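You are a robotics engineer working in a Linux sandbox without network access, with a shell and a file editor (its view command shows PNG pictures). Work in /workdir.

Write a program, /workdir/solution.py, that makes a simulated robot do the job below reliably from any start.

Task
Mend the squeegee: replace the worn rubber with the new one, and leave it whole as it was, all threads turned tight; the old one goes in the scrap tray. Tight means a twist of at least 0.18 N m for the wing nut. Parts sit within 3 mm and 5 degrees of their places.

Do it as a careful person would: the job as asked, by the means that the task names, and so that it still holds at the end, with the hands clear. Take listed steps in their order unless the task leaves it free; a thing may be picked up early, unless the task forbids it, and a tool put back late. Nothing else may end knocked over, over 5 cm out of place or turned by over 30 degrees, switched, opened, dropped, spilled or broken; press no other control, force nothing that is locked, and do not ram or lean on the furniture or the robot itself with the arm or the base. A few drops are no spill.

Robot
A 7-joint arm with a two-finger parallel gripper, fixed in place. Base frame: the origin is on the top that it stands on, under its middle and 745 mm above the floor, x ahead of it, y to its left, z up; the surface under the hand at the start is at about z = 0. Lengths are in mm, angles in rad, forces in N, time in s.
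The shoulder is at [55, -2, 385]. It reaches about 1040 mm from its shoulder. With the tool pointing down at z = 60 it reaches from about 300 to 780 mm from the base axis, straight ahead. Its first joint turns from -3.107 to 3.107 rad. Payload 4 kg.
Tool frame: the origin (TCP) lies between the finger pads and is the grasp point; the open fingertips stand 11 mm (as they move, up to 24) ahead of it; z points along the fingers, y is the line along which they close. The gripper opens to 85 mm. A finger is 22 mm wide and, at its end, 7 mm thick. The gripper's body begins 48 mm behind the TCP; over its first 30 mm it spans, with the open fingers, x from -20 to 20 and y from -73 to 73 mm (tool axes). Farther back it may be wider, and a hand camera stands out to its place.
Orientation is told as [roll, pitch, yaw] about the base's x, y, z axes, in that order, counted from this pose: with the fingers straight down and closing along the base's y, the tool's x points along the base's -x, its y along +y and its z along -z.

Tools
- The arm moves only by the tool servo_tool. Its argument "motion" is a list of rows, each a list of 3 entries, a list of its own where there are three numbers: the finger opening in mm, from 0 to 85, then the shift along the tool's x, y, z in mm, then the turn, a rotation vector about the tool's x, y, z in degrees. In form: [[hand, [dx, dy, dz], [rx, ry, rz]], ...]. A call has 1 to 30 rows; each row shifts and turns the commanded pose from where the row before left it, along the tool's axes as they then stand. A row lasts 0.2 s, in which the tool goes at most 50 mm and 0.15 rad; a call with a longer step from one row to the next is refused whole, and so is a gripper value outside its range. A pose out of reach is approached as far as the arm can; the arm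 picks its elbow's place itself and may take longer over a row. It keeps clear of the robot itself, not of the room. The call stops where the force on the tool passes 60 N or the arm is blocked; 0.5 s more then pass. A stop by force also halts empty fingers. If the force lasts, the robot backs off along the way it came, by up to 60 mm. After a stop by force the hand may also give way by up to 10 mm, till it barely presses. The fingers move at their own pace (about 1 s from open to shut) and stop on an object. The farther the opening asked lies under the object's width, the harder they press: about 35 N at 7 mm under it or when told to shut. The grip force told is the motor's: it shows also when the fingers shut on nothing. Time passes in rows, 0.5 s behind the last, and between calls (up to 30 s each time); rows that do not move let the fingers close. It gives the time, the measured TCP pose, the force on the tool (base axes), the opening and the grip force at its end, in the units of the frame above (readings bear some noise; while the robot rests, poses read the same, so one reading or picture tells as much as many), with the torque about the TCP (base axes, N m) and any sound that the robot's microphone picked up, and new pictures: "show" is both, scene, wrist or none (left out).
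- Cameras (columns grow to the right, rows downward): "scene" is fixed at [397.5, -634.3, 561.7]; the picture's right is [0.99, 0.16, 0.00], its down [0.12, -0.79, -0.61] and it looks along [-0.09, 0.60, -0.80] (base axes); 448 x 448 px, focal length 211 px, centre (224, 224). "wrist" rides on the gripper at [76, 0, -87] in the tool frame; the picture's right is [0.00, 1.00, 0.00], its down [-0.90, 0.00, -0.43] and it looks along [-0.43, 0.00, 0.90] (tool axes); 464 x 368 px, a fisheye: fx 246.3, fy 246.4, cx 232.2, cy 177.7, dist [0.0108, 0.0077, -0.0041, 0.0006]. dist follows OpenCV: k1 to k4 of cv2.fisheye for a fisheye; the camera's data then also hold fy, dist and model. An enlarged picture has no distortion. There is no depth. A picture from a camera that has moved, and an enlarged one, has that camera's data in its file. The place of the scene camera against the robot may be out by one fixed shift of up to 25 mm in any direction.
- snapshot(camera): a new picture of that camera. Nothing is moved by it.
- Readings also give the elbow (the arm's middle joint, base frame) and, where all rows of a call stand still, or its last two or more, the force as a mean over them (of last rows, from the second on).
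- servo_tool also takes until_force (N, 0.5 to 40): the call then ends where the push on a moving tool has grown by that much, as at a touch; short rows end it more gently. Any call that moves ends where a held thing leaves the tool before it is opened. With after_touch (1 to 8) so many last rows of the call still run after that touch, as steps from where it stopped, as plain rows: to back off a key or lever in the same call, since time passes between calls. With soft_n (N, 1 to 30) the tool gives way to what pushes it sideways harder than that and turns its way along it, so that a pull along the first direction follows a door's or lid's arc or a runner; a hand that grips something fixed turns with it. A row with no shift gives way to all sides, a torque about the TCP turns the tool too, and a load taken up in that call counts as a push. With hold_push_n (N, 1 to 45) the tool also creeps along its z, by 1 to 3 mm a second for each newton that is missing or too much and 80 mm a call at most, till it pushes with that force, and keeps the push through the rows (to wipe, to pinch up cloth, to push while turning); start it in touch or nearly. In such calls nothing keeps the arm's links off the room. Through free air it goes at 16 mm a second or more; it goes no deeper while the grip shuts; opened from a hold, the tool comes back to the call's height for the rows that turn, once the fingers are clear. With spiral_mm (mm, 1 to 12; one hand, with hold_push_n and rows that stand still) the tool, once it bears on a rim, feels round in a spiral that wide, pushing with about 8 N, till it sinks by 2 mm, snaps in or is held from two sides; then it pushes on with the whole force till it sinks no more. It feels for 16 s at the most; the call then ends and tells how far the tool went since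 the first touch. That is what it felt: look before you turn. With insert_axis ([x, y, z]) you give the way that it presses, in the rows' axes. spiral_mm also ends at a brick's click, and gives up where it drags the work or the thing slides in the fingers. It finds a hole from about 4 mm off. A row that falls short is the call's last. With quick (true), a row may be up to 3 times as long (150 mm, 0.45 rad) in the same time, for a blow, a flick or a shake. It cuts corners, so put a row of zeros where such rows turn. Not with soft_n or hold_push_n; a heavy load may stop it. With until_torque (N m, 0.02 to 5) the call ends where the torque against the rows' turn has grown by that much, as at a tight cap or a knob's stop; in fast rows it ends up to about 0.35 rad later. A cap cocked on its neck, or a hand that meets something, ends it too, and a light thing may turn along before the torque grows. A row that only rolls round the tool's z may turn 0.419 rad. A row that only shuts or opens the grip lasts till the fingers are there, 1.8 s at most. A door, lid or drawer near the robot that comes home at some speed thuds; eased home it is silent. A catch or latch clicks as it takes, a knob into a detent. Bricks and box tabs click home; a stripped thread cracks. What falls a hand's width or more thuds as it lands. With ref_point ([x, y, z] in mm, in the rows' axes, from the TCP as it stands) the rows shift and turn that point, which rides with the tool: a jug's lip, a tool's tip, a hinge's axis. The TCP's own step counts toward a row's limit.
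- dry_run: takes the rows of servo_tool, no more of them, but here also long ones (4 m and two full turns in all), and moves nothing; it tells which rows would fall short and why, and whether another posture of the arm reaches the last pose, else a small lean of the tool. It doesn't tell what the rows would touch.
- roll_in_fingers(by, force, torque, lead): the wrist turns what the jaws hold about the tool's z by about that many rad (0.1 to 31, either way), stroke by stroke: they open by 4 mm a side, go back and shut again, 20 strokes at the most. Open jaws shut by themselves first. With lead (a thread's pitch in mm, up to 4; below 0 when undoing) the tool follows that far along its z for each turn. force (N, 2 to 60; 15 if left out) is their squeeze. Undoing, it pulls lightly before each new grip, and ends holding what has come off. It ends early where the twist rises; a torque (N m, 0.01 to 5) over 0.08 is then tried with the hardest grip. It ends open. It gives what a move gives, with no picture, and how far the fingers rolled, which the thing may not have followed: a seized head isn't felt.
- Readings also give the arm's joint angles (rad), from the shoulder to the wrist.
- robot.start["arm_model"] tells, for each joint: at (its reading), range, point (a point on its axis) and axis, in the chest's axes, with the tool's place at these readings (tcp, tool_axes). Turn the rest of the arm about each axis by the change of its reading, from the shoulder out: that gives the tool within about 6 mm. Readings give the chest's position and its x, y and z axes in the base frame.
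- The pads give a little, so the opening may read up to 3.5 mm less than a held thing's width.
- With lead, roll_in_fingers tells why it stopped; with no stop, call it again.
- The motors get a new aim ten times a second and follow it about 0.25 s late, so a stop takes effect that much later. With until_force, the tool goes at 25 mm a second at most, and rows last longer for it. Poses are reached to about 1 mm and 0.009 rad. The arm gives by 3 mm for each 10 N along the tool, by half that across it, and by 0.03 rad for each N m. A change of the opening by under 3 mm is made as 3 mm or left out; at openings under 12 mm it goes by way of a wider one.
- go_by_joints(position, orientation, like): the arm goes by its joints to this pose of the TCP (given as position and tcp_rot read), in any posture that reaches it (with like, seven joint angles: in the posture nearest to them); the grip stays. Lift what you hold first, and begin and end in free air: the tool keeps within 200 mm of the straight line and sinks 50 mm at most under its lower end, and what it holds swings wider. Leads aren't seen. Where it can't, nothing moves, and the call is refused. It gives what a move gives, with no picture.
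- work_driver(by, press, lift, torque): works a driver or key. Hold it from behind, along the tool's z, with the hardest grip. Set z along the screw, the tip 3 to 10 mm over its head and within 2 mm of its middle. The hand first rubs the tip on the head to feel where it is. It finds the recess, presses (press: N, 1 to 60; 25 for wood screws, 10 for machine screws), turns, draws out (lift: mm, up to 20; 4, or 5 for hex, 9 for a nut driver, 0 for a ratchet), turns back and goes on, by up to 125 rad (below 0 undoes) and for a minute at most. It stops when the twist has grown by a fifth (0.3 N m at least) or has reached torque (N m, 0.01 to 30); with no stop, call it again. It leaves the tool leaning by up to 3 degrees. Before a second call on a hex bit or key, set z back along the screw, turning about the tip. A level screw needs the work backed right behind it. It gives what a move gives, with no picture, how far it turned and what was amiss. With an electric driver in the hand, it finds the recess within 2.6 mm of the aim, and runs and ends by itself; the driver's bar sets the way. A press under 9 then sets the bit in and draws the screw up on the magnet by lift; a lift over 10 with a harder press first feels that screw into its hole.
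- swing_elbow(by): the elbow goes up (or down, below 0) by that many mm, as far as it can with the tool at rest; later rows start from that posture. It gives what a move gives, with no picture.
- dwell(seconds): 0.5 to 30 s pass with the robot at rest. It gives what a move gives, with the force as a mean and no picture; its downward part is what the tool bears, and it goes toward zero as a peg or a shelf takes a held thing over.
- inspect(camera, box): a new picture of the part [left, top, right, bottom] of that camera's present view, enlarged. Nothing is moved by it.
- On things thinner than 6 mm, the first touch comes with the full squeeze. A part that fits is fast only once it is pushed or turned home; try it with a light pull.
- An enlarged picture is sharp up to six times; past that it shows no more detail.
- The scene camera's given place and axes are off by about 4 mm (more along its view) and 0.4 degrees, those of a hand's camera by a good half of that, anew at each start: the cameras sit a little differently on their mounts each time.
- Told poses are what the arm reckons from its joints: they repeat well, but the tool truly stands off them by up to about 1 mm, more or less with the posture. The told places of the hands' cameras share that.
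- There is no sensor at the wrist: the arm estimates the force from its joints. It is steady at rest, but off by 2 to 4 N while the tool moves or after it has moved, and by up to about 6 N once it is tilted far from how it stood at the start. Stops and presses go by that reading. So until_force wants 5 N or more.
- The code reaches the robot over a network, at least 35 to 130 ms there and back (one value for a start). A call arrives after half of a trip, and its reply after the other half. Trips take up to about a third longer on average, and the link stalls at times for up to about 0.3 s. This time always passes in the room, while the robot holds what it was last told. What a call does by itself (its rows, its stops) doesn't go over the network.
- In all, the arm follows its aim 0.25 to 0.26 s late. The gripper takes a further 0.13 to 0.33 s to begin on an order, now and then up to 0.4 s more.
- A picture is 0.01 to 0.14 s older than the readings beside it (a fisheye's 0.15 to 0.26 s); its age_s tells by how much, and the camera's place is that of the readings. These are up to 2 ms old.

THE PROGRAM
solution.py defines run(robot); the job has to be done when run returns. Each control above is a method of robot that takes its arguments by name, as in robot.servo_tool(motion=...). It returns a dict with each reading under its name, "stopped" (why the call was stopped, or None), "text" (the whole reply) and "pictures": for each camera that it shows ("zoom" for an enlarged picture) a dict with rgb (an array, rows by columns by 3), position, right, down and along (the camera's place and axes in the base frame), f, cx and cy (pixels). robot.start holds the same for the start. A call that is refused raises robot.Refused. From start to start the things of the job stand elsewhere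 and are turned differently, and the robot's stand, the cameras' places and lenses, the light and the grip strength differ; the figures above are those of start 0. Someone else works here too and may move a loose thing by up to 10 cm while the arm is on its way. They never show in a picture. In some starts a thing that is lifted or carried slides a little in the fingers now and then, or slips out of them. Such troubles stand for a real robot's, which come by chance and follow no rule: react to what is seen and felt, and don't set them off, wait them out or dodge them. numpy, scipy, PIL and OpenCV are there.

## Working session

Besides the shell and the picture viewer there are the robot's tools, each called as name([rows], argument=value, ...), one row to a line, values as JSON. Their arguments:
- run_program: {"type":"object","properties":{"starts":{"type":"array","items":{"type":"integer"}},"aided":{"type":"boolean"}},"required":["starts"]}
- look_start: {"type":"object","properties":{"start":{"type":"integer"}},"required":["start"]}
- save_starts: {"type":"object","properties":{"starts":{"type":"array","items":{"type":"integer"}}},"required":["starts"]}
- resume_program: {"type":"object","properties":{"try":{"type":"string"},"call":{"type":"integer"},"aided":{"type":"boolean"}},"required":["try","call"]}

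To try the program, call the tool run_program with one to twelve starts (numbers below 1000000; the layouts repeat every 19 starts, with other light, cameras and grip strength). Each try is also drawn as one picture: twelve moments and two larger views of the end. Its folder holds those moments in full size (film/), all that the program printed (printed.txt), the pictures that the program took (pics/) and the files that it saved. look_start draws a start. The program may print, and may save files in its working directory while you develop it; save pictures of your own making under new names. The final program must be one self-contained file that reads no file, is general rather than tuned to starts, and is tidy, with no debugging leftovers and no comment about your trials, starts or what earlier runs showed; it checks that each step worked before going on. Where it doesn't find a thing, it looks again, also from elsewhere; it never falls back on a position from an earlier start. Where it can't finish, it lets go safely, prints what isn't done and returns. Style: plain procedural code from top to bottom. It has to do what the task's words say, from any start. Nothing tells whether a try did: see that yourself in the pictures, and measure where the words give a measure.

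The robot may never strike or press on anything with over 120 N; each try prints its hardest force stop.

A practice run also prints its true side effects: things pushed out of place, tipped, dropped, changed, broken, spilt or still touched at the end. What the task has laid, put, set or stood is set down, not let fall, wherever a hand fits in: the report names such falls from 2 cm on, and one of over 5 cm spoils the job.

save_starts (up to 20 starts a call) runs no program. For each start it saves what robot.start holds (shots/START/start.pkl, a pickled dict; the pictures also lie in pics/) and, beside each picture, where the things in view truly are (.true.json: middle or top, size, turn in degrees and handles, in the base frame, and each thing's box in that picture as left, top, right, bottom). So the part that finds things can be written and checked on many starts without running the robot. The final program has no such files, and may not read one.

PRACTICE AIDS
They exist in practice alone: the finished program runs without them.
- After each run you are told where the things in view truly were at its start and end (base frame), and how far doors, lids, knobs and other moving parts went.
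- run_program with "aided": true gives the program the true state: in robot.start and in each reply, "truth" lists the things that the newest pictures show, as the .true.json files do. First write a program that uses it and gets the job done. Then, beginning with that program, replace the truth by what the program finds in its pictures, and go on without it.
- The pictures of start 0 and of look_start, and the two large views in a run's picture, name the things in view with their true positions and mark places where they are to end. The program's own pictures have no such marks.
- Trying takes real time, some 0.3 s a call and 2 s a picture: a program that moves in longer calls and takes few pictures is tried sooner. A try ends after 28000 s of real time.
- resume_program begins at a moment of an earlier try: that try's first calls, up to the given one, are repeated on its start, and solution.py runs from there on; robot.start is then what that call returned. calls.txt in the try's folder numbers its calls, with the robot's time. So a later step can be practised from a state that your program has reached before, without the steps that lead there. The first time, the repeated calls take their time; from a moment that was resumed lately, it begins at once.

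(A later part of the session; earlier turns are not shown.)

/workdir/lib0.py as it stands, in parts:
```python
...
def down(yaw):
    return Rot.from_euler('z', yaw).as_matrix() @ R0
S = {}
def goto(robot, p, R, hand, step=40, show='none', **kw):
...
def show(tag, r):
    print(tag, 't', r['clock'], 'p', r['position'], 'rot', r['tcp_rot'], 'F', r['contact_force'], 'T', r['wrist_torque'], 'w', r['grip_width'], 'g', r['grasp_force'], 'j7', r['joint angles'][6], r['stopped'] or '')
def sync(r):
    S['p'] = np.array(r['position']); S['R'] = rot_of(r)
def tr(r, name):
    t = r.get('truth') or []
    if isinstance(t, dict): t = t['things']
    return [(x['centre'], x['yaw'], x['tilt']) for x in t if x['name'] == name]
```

run_program(starts=[0], aided=true)

```text
start 0: the program ran to its end; ended at 265 s after 121 calls; force stops 0; side effects: none; picture: runs/004_start0/film.png
truly, at the start (base frame, mm): new rubber middle [48.0, -285.0, 14.0], turned -118.0 degrees; clamp bar middle [360.0, -235.0, 39.0], turned 0.0 degrees; wing nut middle [285.0, -235.0, 54.0], turned 0.0 degrees; wing nut middle [360.0, -235.0, 54.0], turned 0.0 degrees; wing nut middle [435.0, -235.0, 54.0], turned 0.0 degrees; worn rubber middle [360.0, -246.0, 29.0], turned 0.0 degrees; scrap top [680.0, -235.0, 4.0], turned 0.0 degrees; wooden rest middle [-1.0, -192.0, 8.0], turned 7.0 degrees; squeegee handle middle [360.0, -200.0, 34.0], turned 0.0 degrees
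truly, at the end (base frame, mm): new rubber middle [48.0, -285.0, 14.0], turned -118.0 degrees; clamp bar middle [360.0, -235.0, 39.0], turned 0.0 degrees; wing nut middle [285.0, -235.0, 54.0], turned 0.0 degrees; wing nut middle [360.0, -235.0, 60.0], turned 180.0 degrees; wing nut middle [435.0, -235.0, 54.0], turned 0.0 degrees; worn rubber middle [360.0, -246.0, 29.0], turned 0.0 degrees; scrap top [680.0, -235.0, 4.0], turned 0.0 degrees; squeegee handle middle [360.0, -200.0, 34.0], turned 0.0 degrees; leaflet middle [380.0, 82.0, 133.0], turned 8.0 degrees; scrap tray middle [680.0, -235.0, 13.0], turned 0.0 degrees; wooden rest middle [-1.0, -192.0, 8.0], turned 7.0 degrees
 1.3, -0.6] T [-0.31, -0.33, 0.08] w 3.6 g 30.1 j7 0.878 
turned t 231.6 p [360.1, -235.7, 89.1] rot [0.002, 0.0, 0.004] F [-1.5, 1.6, -0.5] T [-0.22, -0.16, 0.0] w 3.6 g 30.8 j7 2.8 
pull t 232.4 p [359.9, -235.5, 90.3] rot [0.0, 0.0, 0.0] F [-1.6, 1.6, -0.6] T [-0.24, -0.17, -0.03] w 3.6 g 30.8 j7 2.798 
open t 233.9 p [360.0, -235.5, 89.2] rot [0.0, 0.0, 0.0] F [-1.3, 1.2, -0.4] T [-0.26, -0.18, 0.01] w 26.0 g 0.0 j7 2.796 
20 [([285.0, -235.0, 54.0], 0.0, 0), ([360.0, -236.0, 60.0], 0.0, 0), ([435.0, -235.0, 54.0], 0.0, 0)] [([360.0, -200.0, 34.0], 0.0, 0)]
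grip t 239.1 p [359.9, -235.6, 88.8] rot [0.0, -0.002, 3.138] F [-1.3, 1.1, 1.0] T [-0.27, -0.04, -0.06] w 3.6 g 31.1 j7 0.867 
turned t 241.8 p [360.4, -235.2, 89.2] rot [0.0, -0.002, 0.004] F [-1.2, 0.5, -1.2] T [-0.17, -0.19, 0.1] w 3.6 g 30.7 j7 2.784 
pull t 242.6 p [360.4, -235.5, 91.6] rot [0.0, -0.002, 0.0] F [-1.6, 0.7, -1.4] T [-0.26, -0.26, 0.1] w 3.6 g 30.9 j7 2.787 
open t 244.1 p [360.3, -235.6, 90.0] rot [0.0, -0.002, 0.0] F [-1.6, 0.7, -1.3] T [-0.24, -0.19, 0.09] w 26.0 g 0.0 j7 2.784 
21 [([285.0, -235.0, 54.0], 0.0, 0), ([360.0, -235.0, 60.0], 180.0, 0), ([435.0, -235.0, 54.0], 0.0, 0)] [([360.0, -200.0, 34.0], 0.0, 0)]
grip t 249.2 p [360.2, -235.5, 89.6] rot [0.0, 0.0, 3.138] F [-1.6, 2.7, 1.1] T [-0.44, -0.29, 0.16] w 3.6 g 30.7 j7 0.86 
turned t 251.8 p [360.1, -235.7, 90.9] rot [0.005, 0.002, 0.005] F [-0.6, 3.3, 0.6] T [-0.44, -0.04, -0.01] w 3.6 g 31.3 j7 2.791 
pull t 252.6 p [360.3, -235.5, 92.0] rot [0.003, 0.002, 0.0] F [-0.9, 2.4, 0.4] T [-0.52, -0.11, 0.04] w 3.6 g 31.0 j7 2.789 
open t 254.1 p [360.3, -235.4, 90.0] rot [0.003, 0.002, 0.0] F [-1.6, 1.6, 0.4] T [-0.37, -0.22, 0.0] w 26.0 g 0.1 j7 2.784 
22 [([285.0, -235.0, 54.0], 0.0, 0), ([360.0, -236.0, 60.0], 0.0, 0), ([435.0, -235.0, 54.0], 0.0, 0)] [([360.0, -200.0, 34.0], 0.0, 0)]
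grip t 259.3 p [360.1, -235.2, 91.1] rot [0.0, 0.0, -3.142] F [-1.3, 2.0, -1.2] T [-0.42, -0.17, 0.07] w 3.6 g 29.9 j7 0.901 
turned t 261.9 p [360.4, -235.6, 91.6] rot [0.003, -0.002, 0.005] F [0.2, 2.6, -1.0] T [-0.35, -0.05, 0.05] w 3.6 g 29.8 j7 2.819 
pull t 262.7 p [360.4, -235.3, 92.8] rot [0.003, 0.0, 0.0] F [0.0, 1.8, -1.7] T [-0.38, -0.04, 0.05] w 3.6 g 30.6 j7 2.819 
open t 264.6 p [360.3, -235.6, 91.2] rot [0.003, 0.0, 0.0] F [0.3, 1.0, -1.6] T [-0.25, 0.04, 0.06] w 26.0 g 0.0 j7 2.815 
23 [([285.0, -235.0, 54.0], 0.0, 0), ([360.0, -235.0, 60.0], 180.0, 0), ([435.0, -235.0, 54.0], 0.0, 0)] [([360.0, -200.0, 34.0], 0.0, 0)]
```

```bash
cd /workdir; cat $(ls -d runs/* | tail -1)/printed.txt
```

```text
goto [ 360. -235.  200.] [360.2, -235.0, 199.4] [0.004, 0.002, 1.574] None
goto [ 360. -235.  100.] [359.9, -234.9, 100.5] [0.003, -0.002, 3.14] None
goto [ 360. -235.   71.] [360.2, -234.9, 70.7] [0.002, -0.002, 3.14] None
down t 7.4 p [360.2, -234.9, 70.7] rot [0.002, -0.002, 3.14] F [-1.8, 1.6, -1.1] T [-0.29, -0.28, 0.02] w 29.6 g 0.2 j7 -0.204 
shut t 9.4 p [360.3, -234.9, 71.0] rot [0.003, -0.002, 3.14] F [-1.7, 2.2, -1.0] T [-0.29, -0.23, -0.02] w 13.1 g 35.3 j7 -0.206 
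turn t 10.3 p [360.3, -234.9, 71.1] rot [0.003, -0.002, -3.107] F [-2.0, 2.3, -0.5] T [-0.28, -0.21, -0.08] w 13.1 g 35.4 j7 -0.18 
turn t 11.1 p [360.3, -234.9, 71.2] rot [0.004, -0.002, -3.074] F [-2.6, 1.3, -0.7] T [-0.14, -0.31, 0.04] w 13.1 g 35.1 j7 -0.154 
turn t 11.8 p [360.2, -235.1, 71.2] rot [0.003, -0.002, -3.039] F [-1.8, 1.4, -0.6] T [-0.15, -0.32, 0.03] w 13.1 g 34.7 j7 -0.127 
turn t 12.6 p [360.2, -235.1, 71.3] rot [0.003, -0.001, -3.009] F [-2.4, 1.0, -0.9] T [-0.2, -0.41, -0.05] w 13.1 g 34.9 j7 -0.105 
turn t 13.4 p [360.2, -235.1, 71.4] rot [0.005, -0.003, -2.971] F [-2.0, 0.3, -1.1] T [-0.12, -0.18, 0.0] w 12.7 g 35.1 j7 -0.075 
turn t 14.1 p [360.2, -235.2, 71.6] rot [-0.004, -0.003, -2.935] F [-1.7, -0.4, -1.2] T [-0.28, -0.13, 0.17] w 12.7 g 34.3 j7 -0.042 
turn t 15.1 p [360.2, -235.4, 72.2] rot [0.0, -0.002, -2.566] F [-2.1, 2.1, 0.5] T [-0.26, -0.19, 0.01] w 12.3 g 35.5 j7 0.138 
turn t 15.9 p [359.9, -235.2, 72.2] rot [0.0, -0.005, -2.201] F [-2.4, 1.8, 2.2] T [-0.27, -0.32, 0.0] w 12.3 g 35.0 j7 0.401 
turn t 16.9 p [359.9, -235.3, 72.3] rot [-0.004, -0.003, -1.836] F [-3.6, 1.7, 1.5] T [-0.33, -0.15, 0.04] w 12.3 g 34.5 j7 0.75 
turn t 17.8 p [359.8, -235.3, 72.4] rot [-0.003, -0.004, -1.464] F [-4.2, 0.9, 3.3] T [0.02, -0.14, 0.08] w 12.3 g 35.1 j7 1.105 
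turn t 18.7 p [359.8, -235.3, 72.4] rot [-0.004, -0.004, -1.103] F [-3.2, 1.9, 2.7] T [-0.31, -0.14, -0.04] w 12.3 g 34.4 j7 1.452 
turn t 19.6 p [359.9, -235.3, 72.5] rot [-0.004, -0.002, -0.733] F [-5.2, 0.9, 0.9] T [-0.3, -0.26, 0.02] w 12.3 g 34.9 j7 1.813 
turn t 20.6 p [359.9, -235.3, 72.5] rot [-0.002, -0.002, -0.365] F [-3.0, 0.2, -1.0] T [-0.09, -0.38, 0.08] w 12.3 g 34.6 j7 2.173 
turn t 21.5 p [359.9, -235.4, 72.6] rot [-0.002, -0.002, -0.002] F [-5.4, 1.2, -1.0] T [-0.23, -0.36, -0.07] w 12.3 g 35.1 j7 2.532 
open t 22.7 p [359.9, -235.4, 72.6] rot [-0.002, -0.002, 0.0] F [-2.7, 1.3, -1.3] T [-0.26, -0.32, -0.05] w 26.0 g 0.0 j7 2.532 
[([285.0, -236.0, 54.0], 0.0, 0), ([360.0, -235.0, 55.0], 160.0, 0), ([435.0, -235.0, 54.0], 0.0, 0)] [([360.0, -200.0, 34.0], 0.0, 0)]
grip t 28.0 p [360.2, -235.4, 72.1] rot [0.0, 0.0, 3.138] F [-1.4, 1.8, -0.2] T [-0.42, -0.23, 0.09] w 12.3 g 35.8 j7 0.435 
turned t 30.9 p [360.3, -235.2, 72.6] rot [0.0, 0.004, 0.0] F [-2.3, 1.5, -1.6] T [-0.11, -0.19, 0.13] w 12.3 g 35.1 j7 2.58 
pull t 31.7 p [360.1, -235.1, 72.7] rot [-0.002, 0.003, -0.003] F [-1.3, 0.7, -7.5] T [-0.17, -0.23, 0.14] w 12.3 g 34.7 j7 2.576 
open t 33.0 p [360.4, -235.4, 73.2] rot [-0.002, 0.003, -0.003] F [-1.6, 0.6, -1.7] T [-0.13, -0.2, 0.14] w 26.4 g 0.0 j7 2.576 
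0 [([285.0, -235.0, 54.0], 0.0, 0), ([360.0, -235.0, 55.0], -20.0, 0), ([435.0, -235.0, 54.0], 0.0, 0)] [([360.0, -200.0, 34.0], 0.0, 0)]
grip t 38.1 p [360.1, -235.3, 72.3] rot [0.0, 0.003, 3.14] F [-2.7, 1.9, 1.0] T [-0.38, -0.22, 0.05] w 12.3 g 35.0 j7 0.614 
turned t 41.7 p [359.9, -235.5, 73.1] rot [0.0, 0.003, 0.003] F [-1.9, 0.4, -1.3] T [-0.11, -0.1, 0.21] w 12.3 g 34.8 j7 2.606 
pull t 42.4 p [359.6, -235.1, 73.6] rot [-0.004, 0.004, 0.004] F [-2.9, 1.4, -3.4] T [-0.19, -0.17, 0.15] w 12.3 g 35.0 j7 2.602 
open t 44.7 p [360.8, -235.0, 73.4] rot [0.0, -0.003, 0.003] F [-3.0, 0.6, 0.2] T [-0.18, -0.4, -0.03] w 26.4 g 0.0 j7 2.599 
1 [([285.0, -236.0, 54.0], 0.0, 0), ([360.0, -235.0, 56.0], 161.0, 0), ([435.0, -235.0, 54.0], 0.0, 0)] [([360.0, -200.0, 34.0], 0.0, 0)]
grip t 49.7 p [360.7, -235.5, 73.7] rot [-0.002, 0.004, -3.138] F [-2.8, 0.4, 1.4] T [-0.33, -0.35, -0.08] w 12.0 g 34.7 j7 0.663 
turned t 52.6 p [359.7, -235.2, 74.4] rot [-0.003, 0.002, 0.002] F [-4.1, 3.0, -0.7] T [-0.46, -0.14, -0.08] w 12.0 g 35.2 j7 2.618 
pull t 53.3 p [360.2, -235.1, 74.4] rot [-0.003, 0.002, 0.002] F [-2.0, 1.9, -6.4] T [-0.44, -0.14, -0.02] w 12.0 g 34.8 j7 2.62 
open t 54.7 p [360.2, -235.2, 74.4] rot [-0.005, 0.002, 0.0] F [-1.7, 1.8, -0.7] T [-0.44, -0.19, -0.07] w 26.0 g 0.1 j7 2.616 
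2 [([286.0, -236.0, 54.0], 0.0, 0), ([361.0, -235.0, 56.0], -20.0, 0), ([436.0, -235.0, 54.0], 0.0, 0)] [([361.0, -200.0, 34.0], 0.0, 0)]
grip t 59.6 p [360.1, -235.5, 74.1] rot [0.0, -0.002, 3.138] F [-2.2, 1.6, 0.1] T [-0.37, 0.03, -0.04] w 12.3 g 34.9 j7 0.681 
turned t 63.0 p [359.9, -235.3, 74.8] rot [0.0, 0.002, -0.002] F [0.4, 2.6, -4.2] T [-0.4, 0.01, 0.18] w 12.0 g 34.5 j7 2.642 
pull t 63.8 p [360.0, -235.0, 76.0] rot [-0.002, 0.004, -0.002] F [-0.1, 3.8, -5.2] T [-0.57, 0.0, 0.11] w 12.0 g 34.8 j7 2.639 
open t 66.1 p [360.0, -235.5, 75.0] rot [-0.002, 0.004, -0.002] F [-0.6, 3.9, -1.9] T [-0.66, -0.02, 0.08] w 26.0 g 0.0 j7 2.637 
3 [([284.0, -236.0, 54.0], 0.0, 0), ([359.0, -235.0, 57.0], 161.0, 0), ([434.0, -235.0, 54.0], 0.0, 0)] [([359.0, -200.0, 34.0], 0.0, 0)]
grip t 71.0 p [360.5, -235.6, 75.7] rot [-0.003, 0.0, 3.14] F [-2.5, 1.9, -0.9] T [-0.42, -0.42, 0.05] w 12.0 g 34.8 j7 0.757 
turned t 73.6 p [360.0, -235.3, 76.1] rot [-0.005, 0.004, 0.004] F [-3.8, 3.0, 0.0] T [-0.29, 0.05, 0.2] w 12.0 g 35.1 j7 2.677 
pull t 74.4 p [360.0, -235.3, 76.1] rot [-0.004, 0.002, 0.0] F [-1.9, 2.2, -3.1] T [-0.31, 0.0, 0.22] w 12.0 g 35.2 j7 2.676 
open t 75.8 p [360.1, -235.4, 76.2] rot [-0.005, 0.002, -0.002] F [-0.9, 1.8, 0.4] T [-0.33, -0.07, 0.15] w 26.0 g 0.0 j7 2.674 
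4 [([286.0, -236.0, 54.0], 0.0, 0), ([361.0, -235.0, 57.0], -19.0, 0), ([436.0, -235.0, 54.0], 0.0, 0)] [([361.0, -200.0, 34.0], 0.0, 0)]
grip t 80.7 p [359.9, -235.4, 75.9] rot [0.0, 0.0, 3.142] F [0.1, 0.5, 0.0] T [-0.28, 0.01, 0.0] w 12.0 g 34.4 j7 0.803 
turned t 83.3 p [360.4, -234.9, 76.5] rot [-0.002, -0.002, 0.005] F [-0.4, 3.1, 0.3] T [-0.35, -0.19, -0.09] w 12.0 g 34.5 j7 2.717 
pull t 84.0 p [360.4, -235.1, 76.5] rot [-0.001, -0.002, 0.002] F [-0.4, 4.2, -5.4] T [-0.32, -0.19, -0.06] w 12.0 g 35.0 j7 2.721 
open t 85.4 p [360.3, -235.7, 76.9] rot [-0.001, -0.002, 0.002] F [-1.1, 2.0, -0.1] T [-0.35, -0.11, -0.04] w 26.0 g 0.0 j7 2.724 
5 [([284.0, -235.0, 54.0], 0.0, 0), ([359.0, -235.0, 58.0], 161.0, 0), ([434.0, -236.0, 54.0], 0.0, 0)] [([359.0, -200.0, 34.0], 0.0, 0)]
grip t 90.4 p [360.5, -235.2, 76.7] rot [0.002, -0.001, 3.14] F [-2.3, 0.5, -0.1] T [-0.36, -0.22, 0.05] w 12.0 g 34.4 j7 0.876 
turned t 93.0 p [359.3, -235.4, 77.2] rot [-0.003, 0.002, 0.004] F [-4.2, 3.8, 0.1] T [-0.45, -0.01, -0.04] w 12.0 g 34.7 j7 2.752 
pull t 93.8 p [359.5, -235.4, 77.2] rot [-0.004, 0.002, 0.0] F [-3.4, 2.4, -5.9] T [-0.47, -0.04, 0.02] w 12.0 g 35.2 j7 2.751 
open t 95.2 p [360.6, -235.7, 77.9] rot [-0.004, 0.002, -0.002] F [-1.2, 1.5, -0.5] T [-0.17, -0.08, -0.02] w 26.0 g 0.0 j7 2.752 
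6 [([286.0, -236.0, 54.0], 0.0, 0), ([361.0, -236.0, 58.0], -18.0, 0), ([436.0, -235.0, 54.0], 0.0, 0)] [([361.0, -200.0, 34.0], 0.0, 0)]
grip t 100.0 p [360.4, -235.5, 77.9] rot [0.005, 0.002, 3.14] F [-1.3, -0.2, -1.0] T [-0.17, -0.13, 0.07] w 12.0 g 34.7 j7 0.84 
turned t 102.6 p [359.7, -235.2, 78.4] rot [-0.003, 0.002, 0.002] F [-3.7, 1.5, -0.3] T [-0.16, -0.15, 0.11] w 12.0 g 34.5 j7 2.751 
pull t 103.3 p [360.2, -235.2, 78.2] rot [-0.002, 0.0, -0.002] F [-1.7, 0.6, -5.8] T [-0.21, -0.1, 0.09] w 12.0 g 34.8 j7 2.751 
open t 104.7 p [360.2, -235.9, 78.4] rot [-0.004, 0.0, -0.002] F [-1.8, 1.1, -0.5] T [-0.25, -0.19, -0.07] w 25.6 g 0.1 j7 2.752 
7 [([285.0, -235.0, 54.0], 0.0, 0), ([360.0, -235.0, 59.0], 161.0, 0), ([435.0, -235.0, 54.0], 0.0, 0)] [([360.0, -200.0, 34.0], 0.0, 0)]
grip t 109.6 p [360.3, -235.2, 78.2] rot [0.0, -0.002, 3.141] F [-1.8, 1.2, -0.6] T [-0.33, -0.12, -0.01] w 12.0 g 35.3 j7 0.871 
turned t 112.3 p [359.7, -235.3, 78.5] rot [-0.002, 0.002, -0.002] F [-3.4, 0.0, -0.2] T [-0.04, -0.26, -0.09] w 12.0 g 34.5 j7 2.758 
pull t 113.1 p [360.5, -235.3, 78.8] rot [-0.002, 0.002, 0.0] F [-1.7, -0.1, -2.3] T [-0.17, -0.24, -0.07] w 12.0 g 34.6 j7 2.758 
open t 114.5 p [360.4, -235.4, 79.9] rot [-0.003, 0.002, 0.0] F [-1.5, -0.4, -0.4] T [-0.01, -0.26, -0.06] w 26.0 g 0.1 j7 2.759 
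8 [([286.0, -236.0, 54.0], 0.0, 0), ([361.0, -235.0, 59.0], -19.0, 0), ([436.0, -235.0, 54.0], 0.0, 0)] [([361.0, -200.0, 34.0], 0.0, 0)]
grip t 119.2 p [360.0, -235.7, 79.0] rot [0.001, -0.002, 3.14] F [-1.4, 2.2, -0.5] T [-0.37, -0.21, 0.07] w 11.6 g 35.1 j7 0.833 
turned t 122.7 p [360.1, -235.2, 79.5] rot [-0.002, 0.0, 0.0] F [-1.3, 0.7, 0.6] T [-0.09, -0.16, -0.04] w 11.6 g 34.9 j7 2.756 
pull t 123.4 p [360.5, -234.8, 80.9] rot [-0.002, 0.002, 0.0] F [-1.1, 1.9, -2.9] T [-0.25, -0.16, -0.02] w 11.6 g 35.0 j7 2.756 
open t 125.6 p [360.5, -235.3, 80.0] rot [-0.002, 0.002, 0.0] F [-2.0, 0.9, 0.5] T [-0.25, -0.18, 0.01] w 25.6 g 0.2 j7 2.756 
9 [([285.0, -235.0, 54.0], 0.0, 0), ([360.0, -235.0, 60.0], 161.0, 0), ([435.0, -235.0, 54.0], 0.0, 0)] [([360.0, -200.0, 34.0], 0.0, 0)]
grip t 130.6 p [360.1, -235.4, 80.4] rot [-0.002, -0.004, 3.14] F [-0.5, 2.5, -1.3] T [-0.5, -0.11, 0.07] w 11.6 g 35.1 j7 0.867 
turned t 133.2 p [360.5, -235.6, 81.1] rot [-0.003, -0.002, 0.003] F [0.5, 0.3, -0.6] T [-0.2, 0.21, 0.04] w 11.6 g 34.7 j7 2.756 
pull t 133.9 p [360.3, -235.5, 82.4] rot [-0.003, -0.002, 0.002] F [0.7, 0.8, -0.5] T [-0.23, 0.27, 0.02] w 11.6 g 34.6 j7 2.759 
open t 135.3 p [360.3, -235.6, 81.1] rot [-0.004, -0.002, 0.0] F [0.9, 1.2, -0.7] T [-0.28, 0.27, -0.01] w 26.4 g 0.1 j7 2.756 
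10 [([285.0, -236.0, 54.0], 0.0, 0), ([361.0, -236.0, 60.0], -18.0, 0), ([435.0, -235.0, 54.0], 0.0, 0)] [([360.0, -200.0, 34.0], 0.0, 0)]
grip t 140.3 p [360.5, -235.3, 80.6] rot [0.004, 0.0, 3.142] F [-1.0, 1.9, -1.3] T [-0.33, -0.16, 0.08] w 11.6 g 34.8 j7 0.853 
turned t 142.9 p [360.0, -235.6, 81.6] rot [0.0, 0.0, 0.002] F [-1.7, 1.5, 1.2] T [-0.37, -0.15, 0.08] w 11.6 g 35.2 j7 2.766 
pull t 143.6 p [359.6, -235.4, 83.6] rot [0.0, 0.0, -0.002] F [-1.8, 1.7, 1.4] T [-0.43, -0.15, 0.06] w 11.6 g 34.8 j7 2.768 
open t 145.0 p [359.7, -235.3, 82.0] rot [0.002, 0.0, -0.003] F [-2.2, 1.8, 1.3] T [-0.41, -0.23, 0.07] w 26.4 g 0.1 j7 2.765 
11 [([285.0, -235.0, 54.0], 0.0, 0), ([360.0, -235.0, 60.0], 161.0, 0), ([435.0, -235.0, 54.0], 0.0, 0)] [([360.0, -200.0, 34.0], 0.0, 0)]
grip t 150.1 p [360.1, -235.6, 82.2] rot [0.001, 0.0, 3.141] F [-0.7, 0.9, -0.4] T [-0.12, -0.09, -0.03] w 11.2 g 34.8 j7 0.838 
turned t 152.7 p [360.0, -235.2, 82.5] rot [0.0, 0.004, 0.0] F [-1.1, 1.3, -1.6] T [-0.21, -0.15, 0.01] w 11.2 g 35.6 j7 2.77 
pull t 153.5 p [360.4, -235.4, 83.6] rot [0.0, 0.004, -0.004] F [-0.9, 1.2, -2.3] T [-0.18, -0.07, 0.03] w 11.2 g 34.8 j7 2.77 
open t 154.8 p [360.3, -235.6, 82.7] rot [0.0, 0.004, -0.004] F [-1.1, 1.3, -2.2] T [-0.23, -0.06, -0.01] w 26.0 g 0.1 j7 2.766 
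12 [([285.0, -235.0, 54.0], 0.0, 0), ([360.0, -235.0, 60.0], -17.0, 0), ([435.0, -235.0, 54.0], 0.0, 0)] [([360.0, -200.0, 34.0], 0.0, 0)]
grip t 160.0 p [360.7, -235.8, 84.4] rot [-0.002, 0.004, 3.142] F [0.1, 1.2, 4.4] T [-0.15, -0.06, 0.04] w 3.6 g 31.0 j7 0.878 
turned t 162.7 p [360.3, -235.7, 84.4] rot [0.002, 0.0, 0.002] F [-2.9, 3.8, 2.7] T [-0.28, -0.15, 0.02] w 3.6 g 31.0 j7 2.763 
pull t 163.4 p [360.4, -235.7, 84.4] rot [0.002, 0.0, -0.002] F [-2.5, 2.9, 0.2] T [-0.31, -0.19, 0.02] w 3.6 g 31.0 j7 2.758 
open t 164.8 p [360.3, -235.5, 83.2] rot [0.002, 0.0, -0.002] F [-3.0, 2.9, -0.9] T [-0.39, -0.26, 0.04] w 26.0 g 0.0 j7 2.754 
13 [([285.0, -235.0, 54.0], 0.0, 0), ([360.0, -235.0, 60.0], 180.0, 0), ([435.0, -235.0, 54.0], 0.0, 0)] [([360.0, -200.0, 34.0], 0.0, 0)]
grip t 169.9 p [360.8, -235.3, 84.1] rot [0.0, 0.0, -3.14] F [-2.0, 2.2, 1.5] T [-0.33, -0.28, 0.02] w 3.6 g 30.5 j7 0.892 
turned t 172.5 p [360.1, -235.6, 84.4] rot [0.002, 0.0, 0.002] F [-1.1, 1.6, 0.1] T [-0.24, -0.13, -0.02] w 3.6 g 30.9 j7 2.806 
pull t 173.3 p [359.9, -235.5, 85.4] rot [0.002, 0.0, -0.004] F [-1.2, 1.6, -0.2] T [-0.27, -0.1, 0.03] w 3.6 g 30.6 j7 2.806 
open t 175.0 p [360.0, -235.4, 84.3] rot [0.002, 0.0, -0.004] F [-1.1, 1.9, 0.2] T [-0.31, -0.07, 0.08] w 26.0 g 0.2 j7 2.803 
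14 [([285.0, -235.0, 54.0], 0.0, 0), ([360.0, -235.0, 60.0], 0.0, 0), ([435.0, -235.0, 54.0], 0.0, 0)] [([360.0, -200.0, 34.0], 0.0, 0)]
grip t 180.0 p [359.8, -235.5, 84.5] rot [-0.003, 0.0, 3.14] F [-0.5, 1.2, -1.6] T [-0.23, -0.08, 0.04] w 3.6 g 30.6 j7 0.927 
turned t 182.6 p [360.6, -235.2, 85.2] rot [0.002, 0.002, 0.002] F [-1.3, 0.7, 0.2] T [-0.18, -0.13, 0.07] w 3.6 g 30.9 j7 2.819 
pull t 183.3 p [360.7, -235.4, 86.1] rot [0.0, 0.0, -0.002] F [-1.7, 1.4, -0.1] T [-0.29, -0.2, 0.0] w 3.6 g 30.6 j7 2.819 
open t 184.7 p [360.7, -235.2, 85.1] rot [0.0, 0.0, -0.002] F [-1.5, 1.3, 0.5] T [-0.32, -0.18, 0.02] w 26.0 g 0.1 j7 2.817 
15 [([285.0, -235.0, 54.0], 0.0, 0), ([360.0, -235.0, 60.0], 180.0, 0), ([435.0, -235.0, 54.0], 0.0, 0)] [([360.0, -200.0, 34.0], 0.0, 0)]
grip t 189.8 p [360.3, -235.4, 85.1] rot [0.0, -0.004, 3.136] F [-0.7, 1.5, -2.0] T [-0.25, -0.11, 0.09] w 3.6 g 30.8 j7 0.845 
turned t 192.4 p [360.4, -235.6, 85.8] rot [-0.002, -0.001, 0.005] F [-0.2, 2.3, -0.7] T [-0.35, 0.05, 0.08] w 3.6 g 31.2 j7 2.78 
pull t 193.2 p [360.0, -235.2, 86.9] rot [-0.002, -0.002, 0.001] F [-0.8, 2.1, -0.7] T [-0.3, 0.0, 0.02] w 3.6 g 30.8 j7 2.779 
open t 194.5 p [360.0, -235.5, 85.8] rot [-0.002, -0.002, 0.001] F [-0.9, 1.8, -0.7] T [-0.32, -0.05, 0.02] w 26.0 g 0.0 j7 2.777 
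16 [([285.0, -235.0, 54.0], 0.0, 0), ([360.0, -235.0, 60.0], 0.0, 0), ([435.0, -235.0, 54.0], 0.0, 0)] [([360.0, -200.0, 34.0], 0.0, 0)]
grip t 199.6 p [360.0, -235.5, 85.9] rot [0.0, -0.002, 3.138] F [-1.8, 1.4, 0.4] T [-0.36, -0.25, 0.14] w 3.6 g 30.5 j7 0.829 
turned t 202.3 p [360.7, -235.5, 86.3] rot [0.005, 0.0, 0.002] F [-3.0, 1.5, -0.4] T [-0.25, -0.41, 0.08] w 3.6 g 31.1 j7 2.793 
pull t 203.1 p [360.4, -235.5, 87.8] rot [0.004, 0.001, -0.003] F [-3.4, 2.3, -0.6] T [-0.42, -0.43, -0.02] w 3.6 g 31.0 j7 2.791 
open t 204.6 p [360.5, -235.5, 86.4] rot [0.004, 0.001, -0.003] F [-2.8, 2.0, -0.4] T [-0.32, -0.42, -0.06] w 26.0 g 0.1 j7 2.787 
17 [([285.0, -236.0, 54.0], 0.0, 0), ([360.0, -236.0, 60.0], 180.0, 0), ([435.0, -235.0, 54.0], 0.0, 0)] [([360.0, -200.0, 34.0], 0.0, 0)]
grip t 209.5 p [360.5, -235.2, 86.7] rot [0.0, -0.002, 3.142] F [-1.6, 1.5, -0.1] T [-0.29, -0.21, 0.08] w 3.6 g 30.3 j7 0.824 
turned t 212.2 p [360.5, -235.4, 86.9] rot [0.0, -0.002, 0.005] F [-0.7, 1.9, -0.8] T [-0.3, 0.04, 0.07] w 3.6 g 31.6 j7 2.761 
pull t 212.9 p [360.5, -235.5, 88.7] rot [-0.002, -0.002, 0.0] F [-0.9, 2.4, -1.4] T [-0.46, -0.01, -0.03] w 3.6 g 30.8 j7 2.761 
open t 214.3 p [360.4, -235.4, 87.5] rot [0.0, -0.002, 0.0] F [-0.8, 2.4, -1.6] T [-0.41, -0.05, -0.03] w 26.0 g 0.0 j7 2.758 
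18 [([285.0, -235.0, 54.0], 0.0, 0), ([360.0, -236.0, 60.0], 0.0, 0), ([435.0, -235.0, 54.0], 0.0, 0)] [([360.0, -200.0, 34.0], 0.0, 0)]
grip t 219.2 p [360.1, -235.6, 87.3] rot [0.0, -0.002, 3.14] F [0.7, 1.0, -1.2] T [-0.21, 0.18, 0.15] w 3.6 g 30.7 j7 0.888 
turned t 221.8 p [360.4, -235.5, 87.9] rot [0.0, -0.002, 0.0] F [-2.2, 1.1, -0.8] T [-0.25, -0.34, -0.05] w 3.6 g 31.1 j7 2.793 
pull t 222.6 p [360.7, -235.5, 89.8] rot [0.0, -0.002, 0.0] F [-2.8, 0.8, -0.7] T [-0.18, -0.52, 0.04] w 3.6 g 31.0 j7 2.798 
open t 223.9 p [360.5, -235.3, 87.6] rot [0.0, -0.002, 0.0] F [-3.4, 0.6, -0.6] T [-0.16, -0.57, 0.07] w 26.0 g 0.1 j7 2.793 
19 [([285.0, -235.0, 54.0], 0.0, 0), ([360.0, -235.0, 60.0], 180.0, 0), ([435.0, -235.0, 54.0], 0.0, 0)] [([360.0, -200.0, 34.0], 0.0, 0)]
grip t 229.0 p [360.6, -235.2, 88.4] rot [0.0, -0.002, -3.141] F [-2.5, 1.3, -0.6] T [-0.31, -0.33, 0.08] w 3.6 g 30.1 j7 0.878 
turned t 231.6 p [360.1, -235.7, 89.1] rot [0.002, 0.0, 0.004] F [-1.5, 1.6, -0.5] T [-0.22, -0.16, 0.0] w 3.6 g 30.8 j7 2.8 
pull t 232.4 p [359.9, -235.5, 90.3] rot [0.0, 0.0, 0.0] F [-1.6, 1.6, -0.6] T [-0.24, -0.17, -0.03] w 3.6 g 30.8 j7 2.798 
open t 233.9 p [360.0, -235.5, 89.2] rot [0.0, 0.0, 0.0] F [-1.3, 1.2, -0.4] T [-0.26, -0.18, 0.01] w 26.0 g 0.0 j7 2.796 
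20 [([285.0, -235.0, 54.0], 0.0, 0), ([360.0, -236.0, 60.0], 0.0, 0), ([435.0, -235.0, 54.0], 0.0, 0)] [([360.0, -200.0, 34.0], 0.0, 0)]
grip t 239.1 p [359.9, -235.6, 88.8] rot [0.0, -0.002, 3.138] F [-1.3, 1.1, 1.0] T [-0.27, -0.04, -0.06] w 3.6 g 31.1 j7 0.867 
turned t 241.8 p [360.4, -235.2, 89.2] rot [0.0, -0.002, 0.004] F [-1.2, 0.5, -1.2] T [-0.17, -0.19, 0.1] w 3.6 g 30.7 j7 2.784 
pull t 242.6 p [360.4, -235.5, 91.6] rot [0.0, -0.002, 0.0] F [-1.6, 0.7, -1.4] T [-0.26, -0.26, 0.1] w 3.6 g 30.9 j7 2.787 
open t 244.1 p [360.3, -235.6, 90.0] rot [0.0, -0.002, 0.0] F [-1.6, 0.7, -1.3] T [-0.24, -0.19, 0.09] w 26.0 g 0.0 j7 2.784 
21 [([285.0, -235.0, 54.0], 0.0, 0), ([360.0, -235.0, 60.0], 180.0, 0), ([435.0, -235.0, 54.0], 0.0, 0)] [([360.0, -200.0, 34.0], 0.0, 0)]
grip t 249.2 p [360.2, -235.5, 89.6] rot [0.0, 0.0, 3.138] F [-1.6, 2.7, 1.1] T [-0.44, -0.29, 0.16] w 3.6 g 30.7 j7 0.86 
turned t 251.8 p [360.1, -235.7, 90.9] rot [0.005, 0.002, 0.005] F [-0.6, 3.3, 0.6] T [-0.44, -0.04, -0.01] w 3.6 g 31.3 j7 2.791 
pull t 252.6 p [360.3, -235.5, 92.0] rot [0.003, 0.002, 0.0] F [-0.9, 2.4, 0.4] T [-0.52, -0.11, 0.04] w 3.6 g 31.0 j7 2.789 
open t 254.1 p [360.3, -235.4, 90.0] rot [0.003, 0.002, 0.0] F [-1.6, 1.6, 0.4] T [-0.37, -0.22, 0.0] w 26.0 g 0.1 j7 2.784 
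22 [([285.0, -235.0, 54.0], 0.0, 0), ([360.0, -236.0, 60.0], 0.0, 0), ([435.0, -235.0, 54.0], 0.0, 0)] [([360.0, -200.0, 34.0], 0.0, 0)]
grip t 259.3 p [360.1, -235.2, 91.1] rot [0.0, 0.0, -3.142] F [-1.3, 2.0, -1.2] T [-0.42, -0.17, 0.07] w 3.6 g 29.9 j7 0.901 
turned t 261.9 p [360.4, -235.6, 91.6] rot [0.003, -0.002, 0.005] F [0.2, 2.6, -1.0] T [-0.35, -0.05, 0.05] w 3.6 g 29.8 j7 2.819 
pull t 262.7 p [360.4, -235.3, 92.8] rot [0.003, 0.0, 0.0] F [0.0, 1.8, -1.7] T [-0.38, -0.04, 0.05] w 3.6 g 30.6 j7 2.819 
open t 264.6 p [360.3, -235.6, 91.2] rot [0.003, 0.0, 0.0] F [0.3, 1.0, -1.6] T [-0.25, 0.04, 0.06] w 26.0 g 0.0 j7 2.815 
23 [([285.0, -235.0, 54.0], 0.0, 0), ([360.0, -235.0, 60.0], 180.0, 0), ([435.0, -235.0, 54.0], 0.0, 0)] [([360.0, -200.0, 34.0], 0.0, 0)]
```

```bash
cd /workdir; cat lib0.py > solution.py; cat >> solution.py <<'EOF'
Z=[0,0,0]
def wrap(a): return (a+math.pi)%(2*math.pi)-math.pi
def run(robot):
    s = robot.start
    sync(s)
    (c, yaw, _), = tr(s, 'clamp bar')
    c = np.array(c); psi = math.radians(yaw)
    az = math.atan2(c[1], c[0]-60)
    p = S['p'].copy(); p[2] = 330
    goto(robot, p, S['R'], 30)
    az0 = math.atan2(p[1], p[0]-60)
    j7 = s['joint angles'][6]
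    y0 = az0+math.pi+j7; y0 = round(y0/2/math.pi)*2*math.pi
    y1 = az+math.pi+wrap(psi-az-math.pi)
    if abs(y1-az-math.pi)>math.pi/2: y1 -= math.pi*np.sign(y1-az-math.pi)
    goto(robot, [(c[0]+p[0])/2, (c[1]+p[1])/2, 330], down((y0+y1)/2), 30)
    r = goto(robot, [c[0], c[1], 330], down(y1), 30, show='both'); show('over', r); print(r['joint angles'])
    r = goto(robot, [c[0], c[1], 80.5], down(y1), 20, show='wrist'); show('down', r)
    r = robot.servo_tool(motion=[[0,Z,Z]], show='none'); show('shut', r)
    r = robot.servo_tool(motion=[[0,[0,0,-0.06],[0,0,-22.5]]]*4, show='none'); show('turn', r)
    for q in (False, True):
        r = robot.servo_tool(motion=[[16,Z,Z],[16,[0,0,-11],Z]]+[[16,Z,[0,0,22.5]]]*8+[[16,[0,0,11],Z],[0,Z,Z]]+[[0,[0,0,-0.0625],[0,0,-22.5]]]*8, quick=q, show='none'); show('stroke', r); print(r['joint angles'])
    try:
        r = robot.servo_tool(motion=[[16,Z,Z],[16,[0,0,-11],Z],[16,Z,Z]]+[[16,Z,[0,0,60]]]*3+[[16,Z,Z],[16,[0,0,11],Z],[0,Z,Z]]+[[0,[0,0,-0.16],[0,0,-60]]]*3, quick=True, show='none'); show('stroke', r); print(r['joint angles'])
    except robot.Refused as e:
        print(e)
    r = robot.servo_tool(motion=[[16,Z,Z],[16,[0,0,-30],Z]], show='wrist'); print(tr(r,'wing nut'))
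EOF
```

```text
(no output)
```

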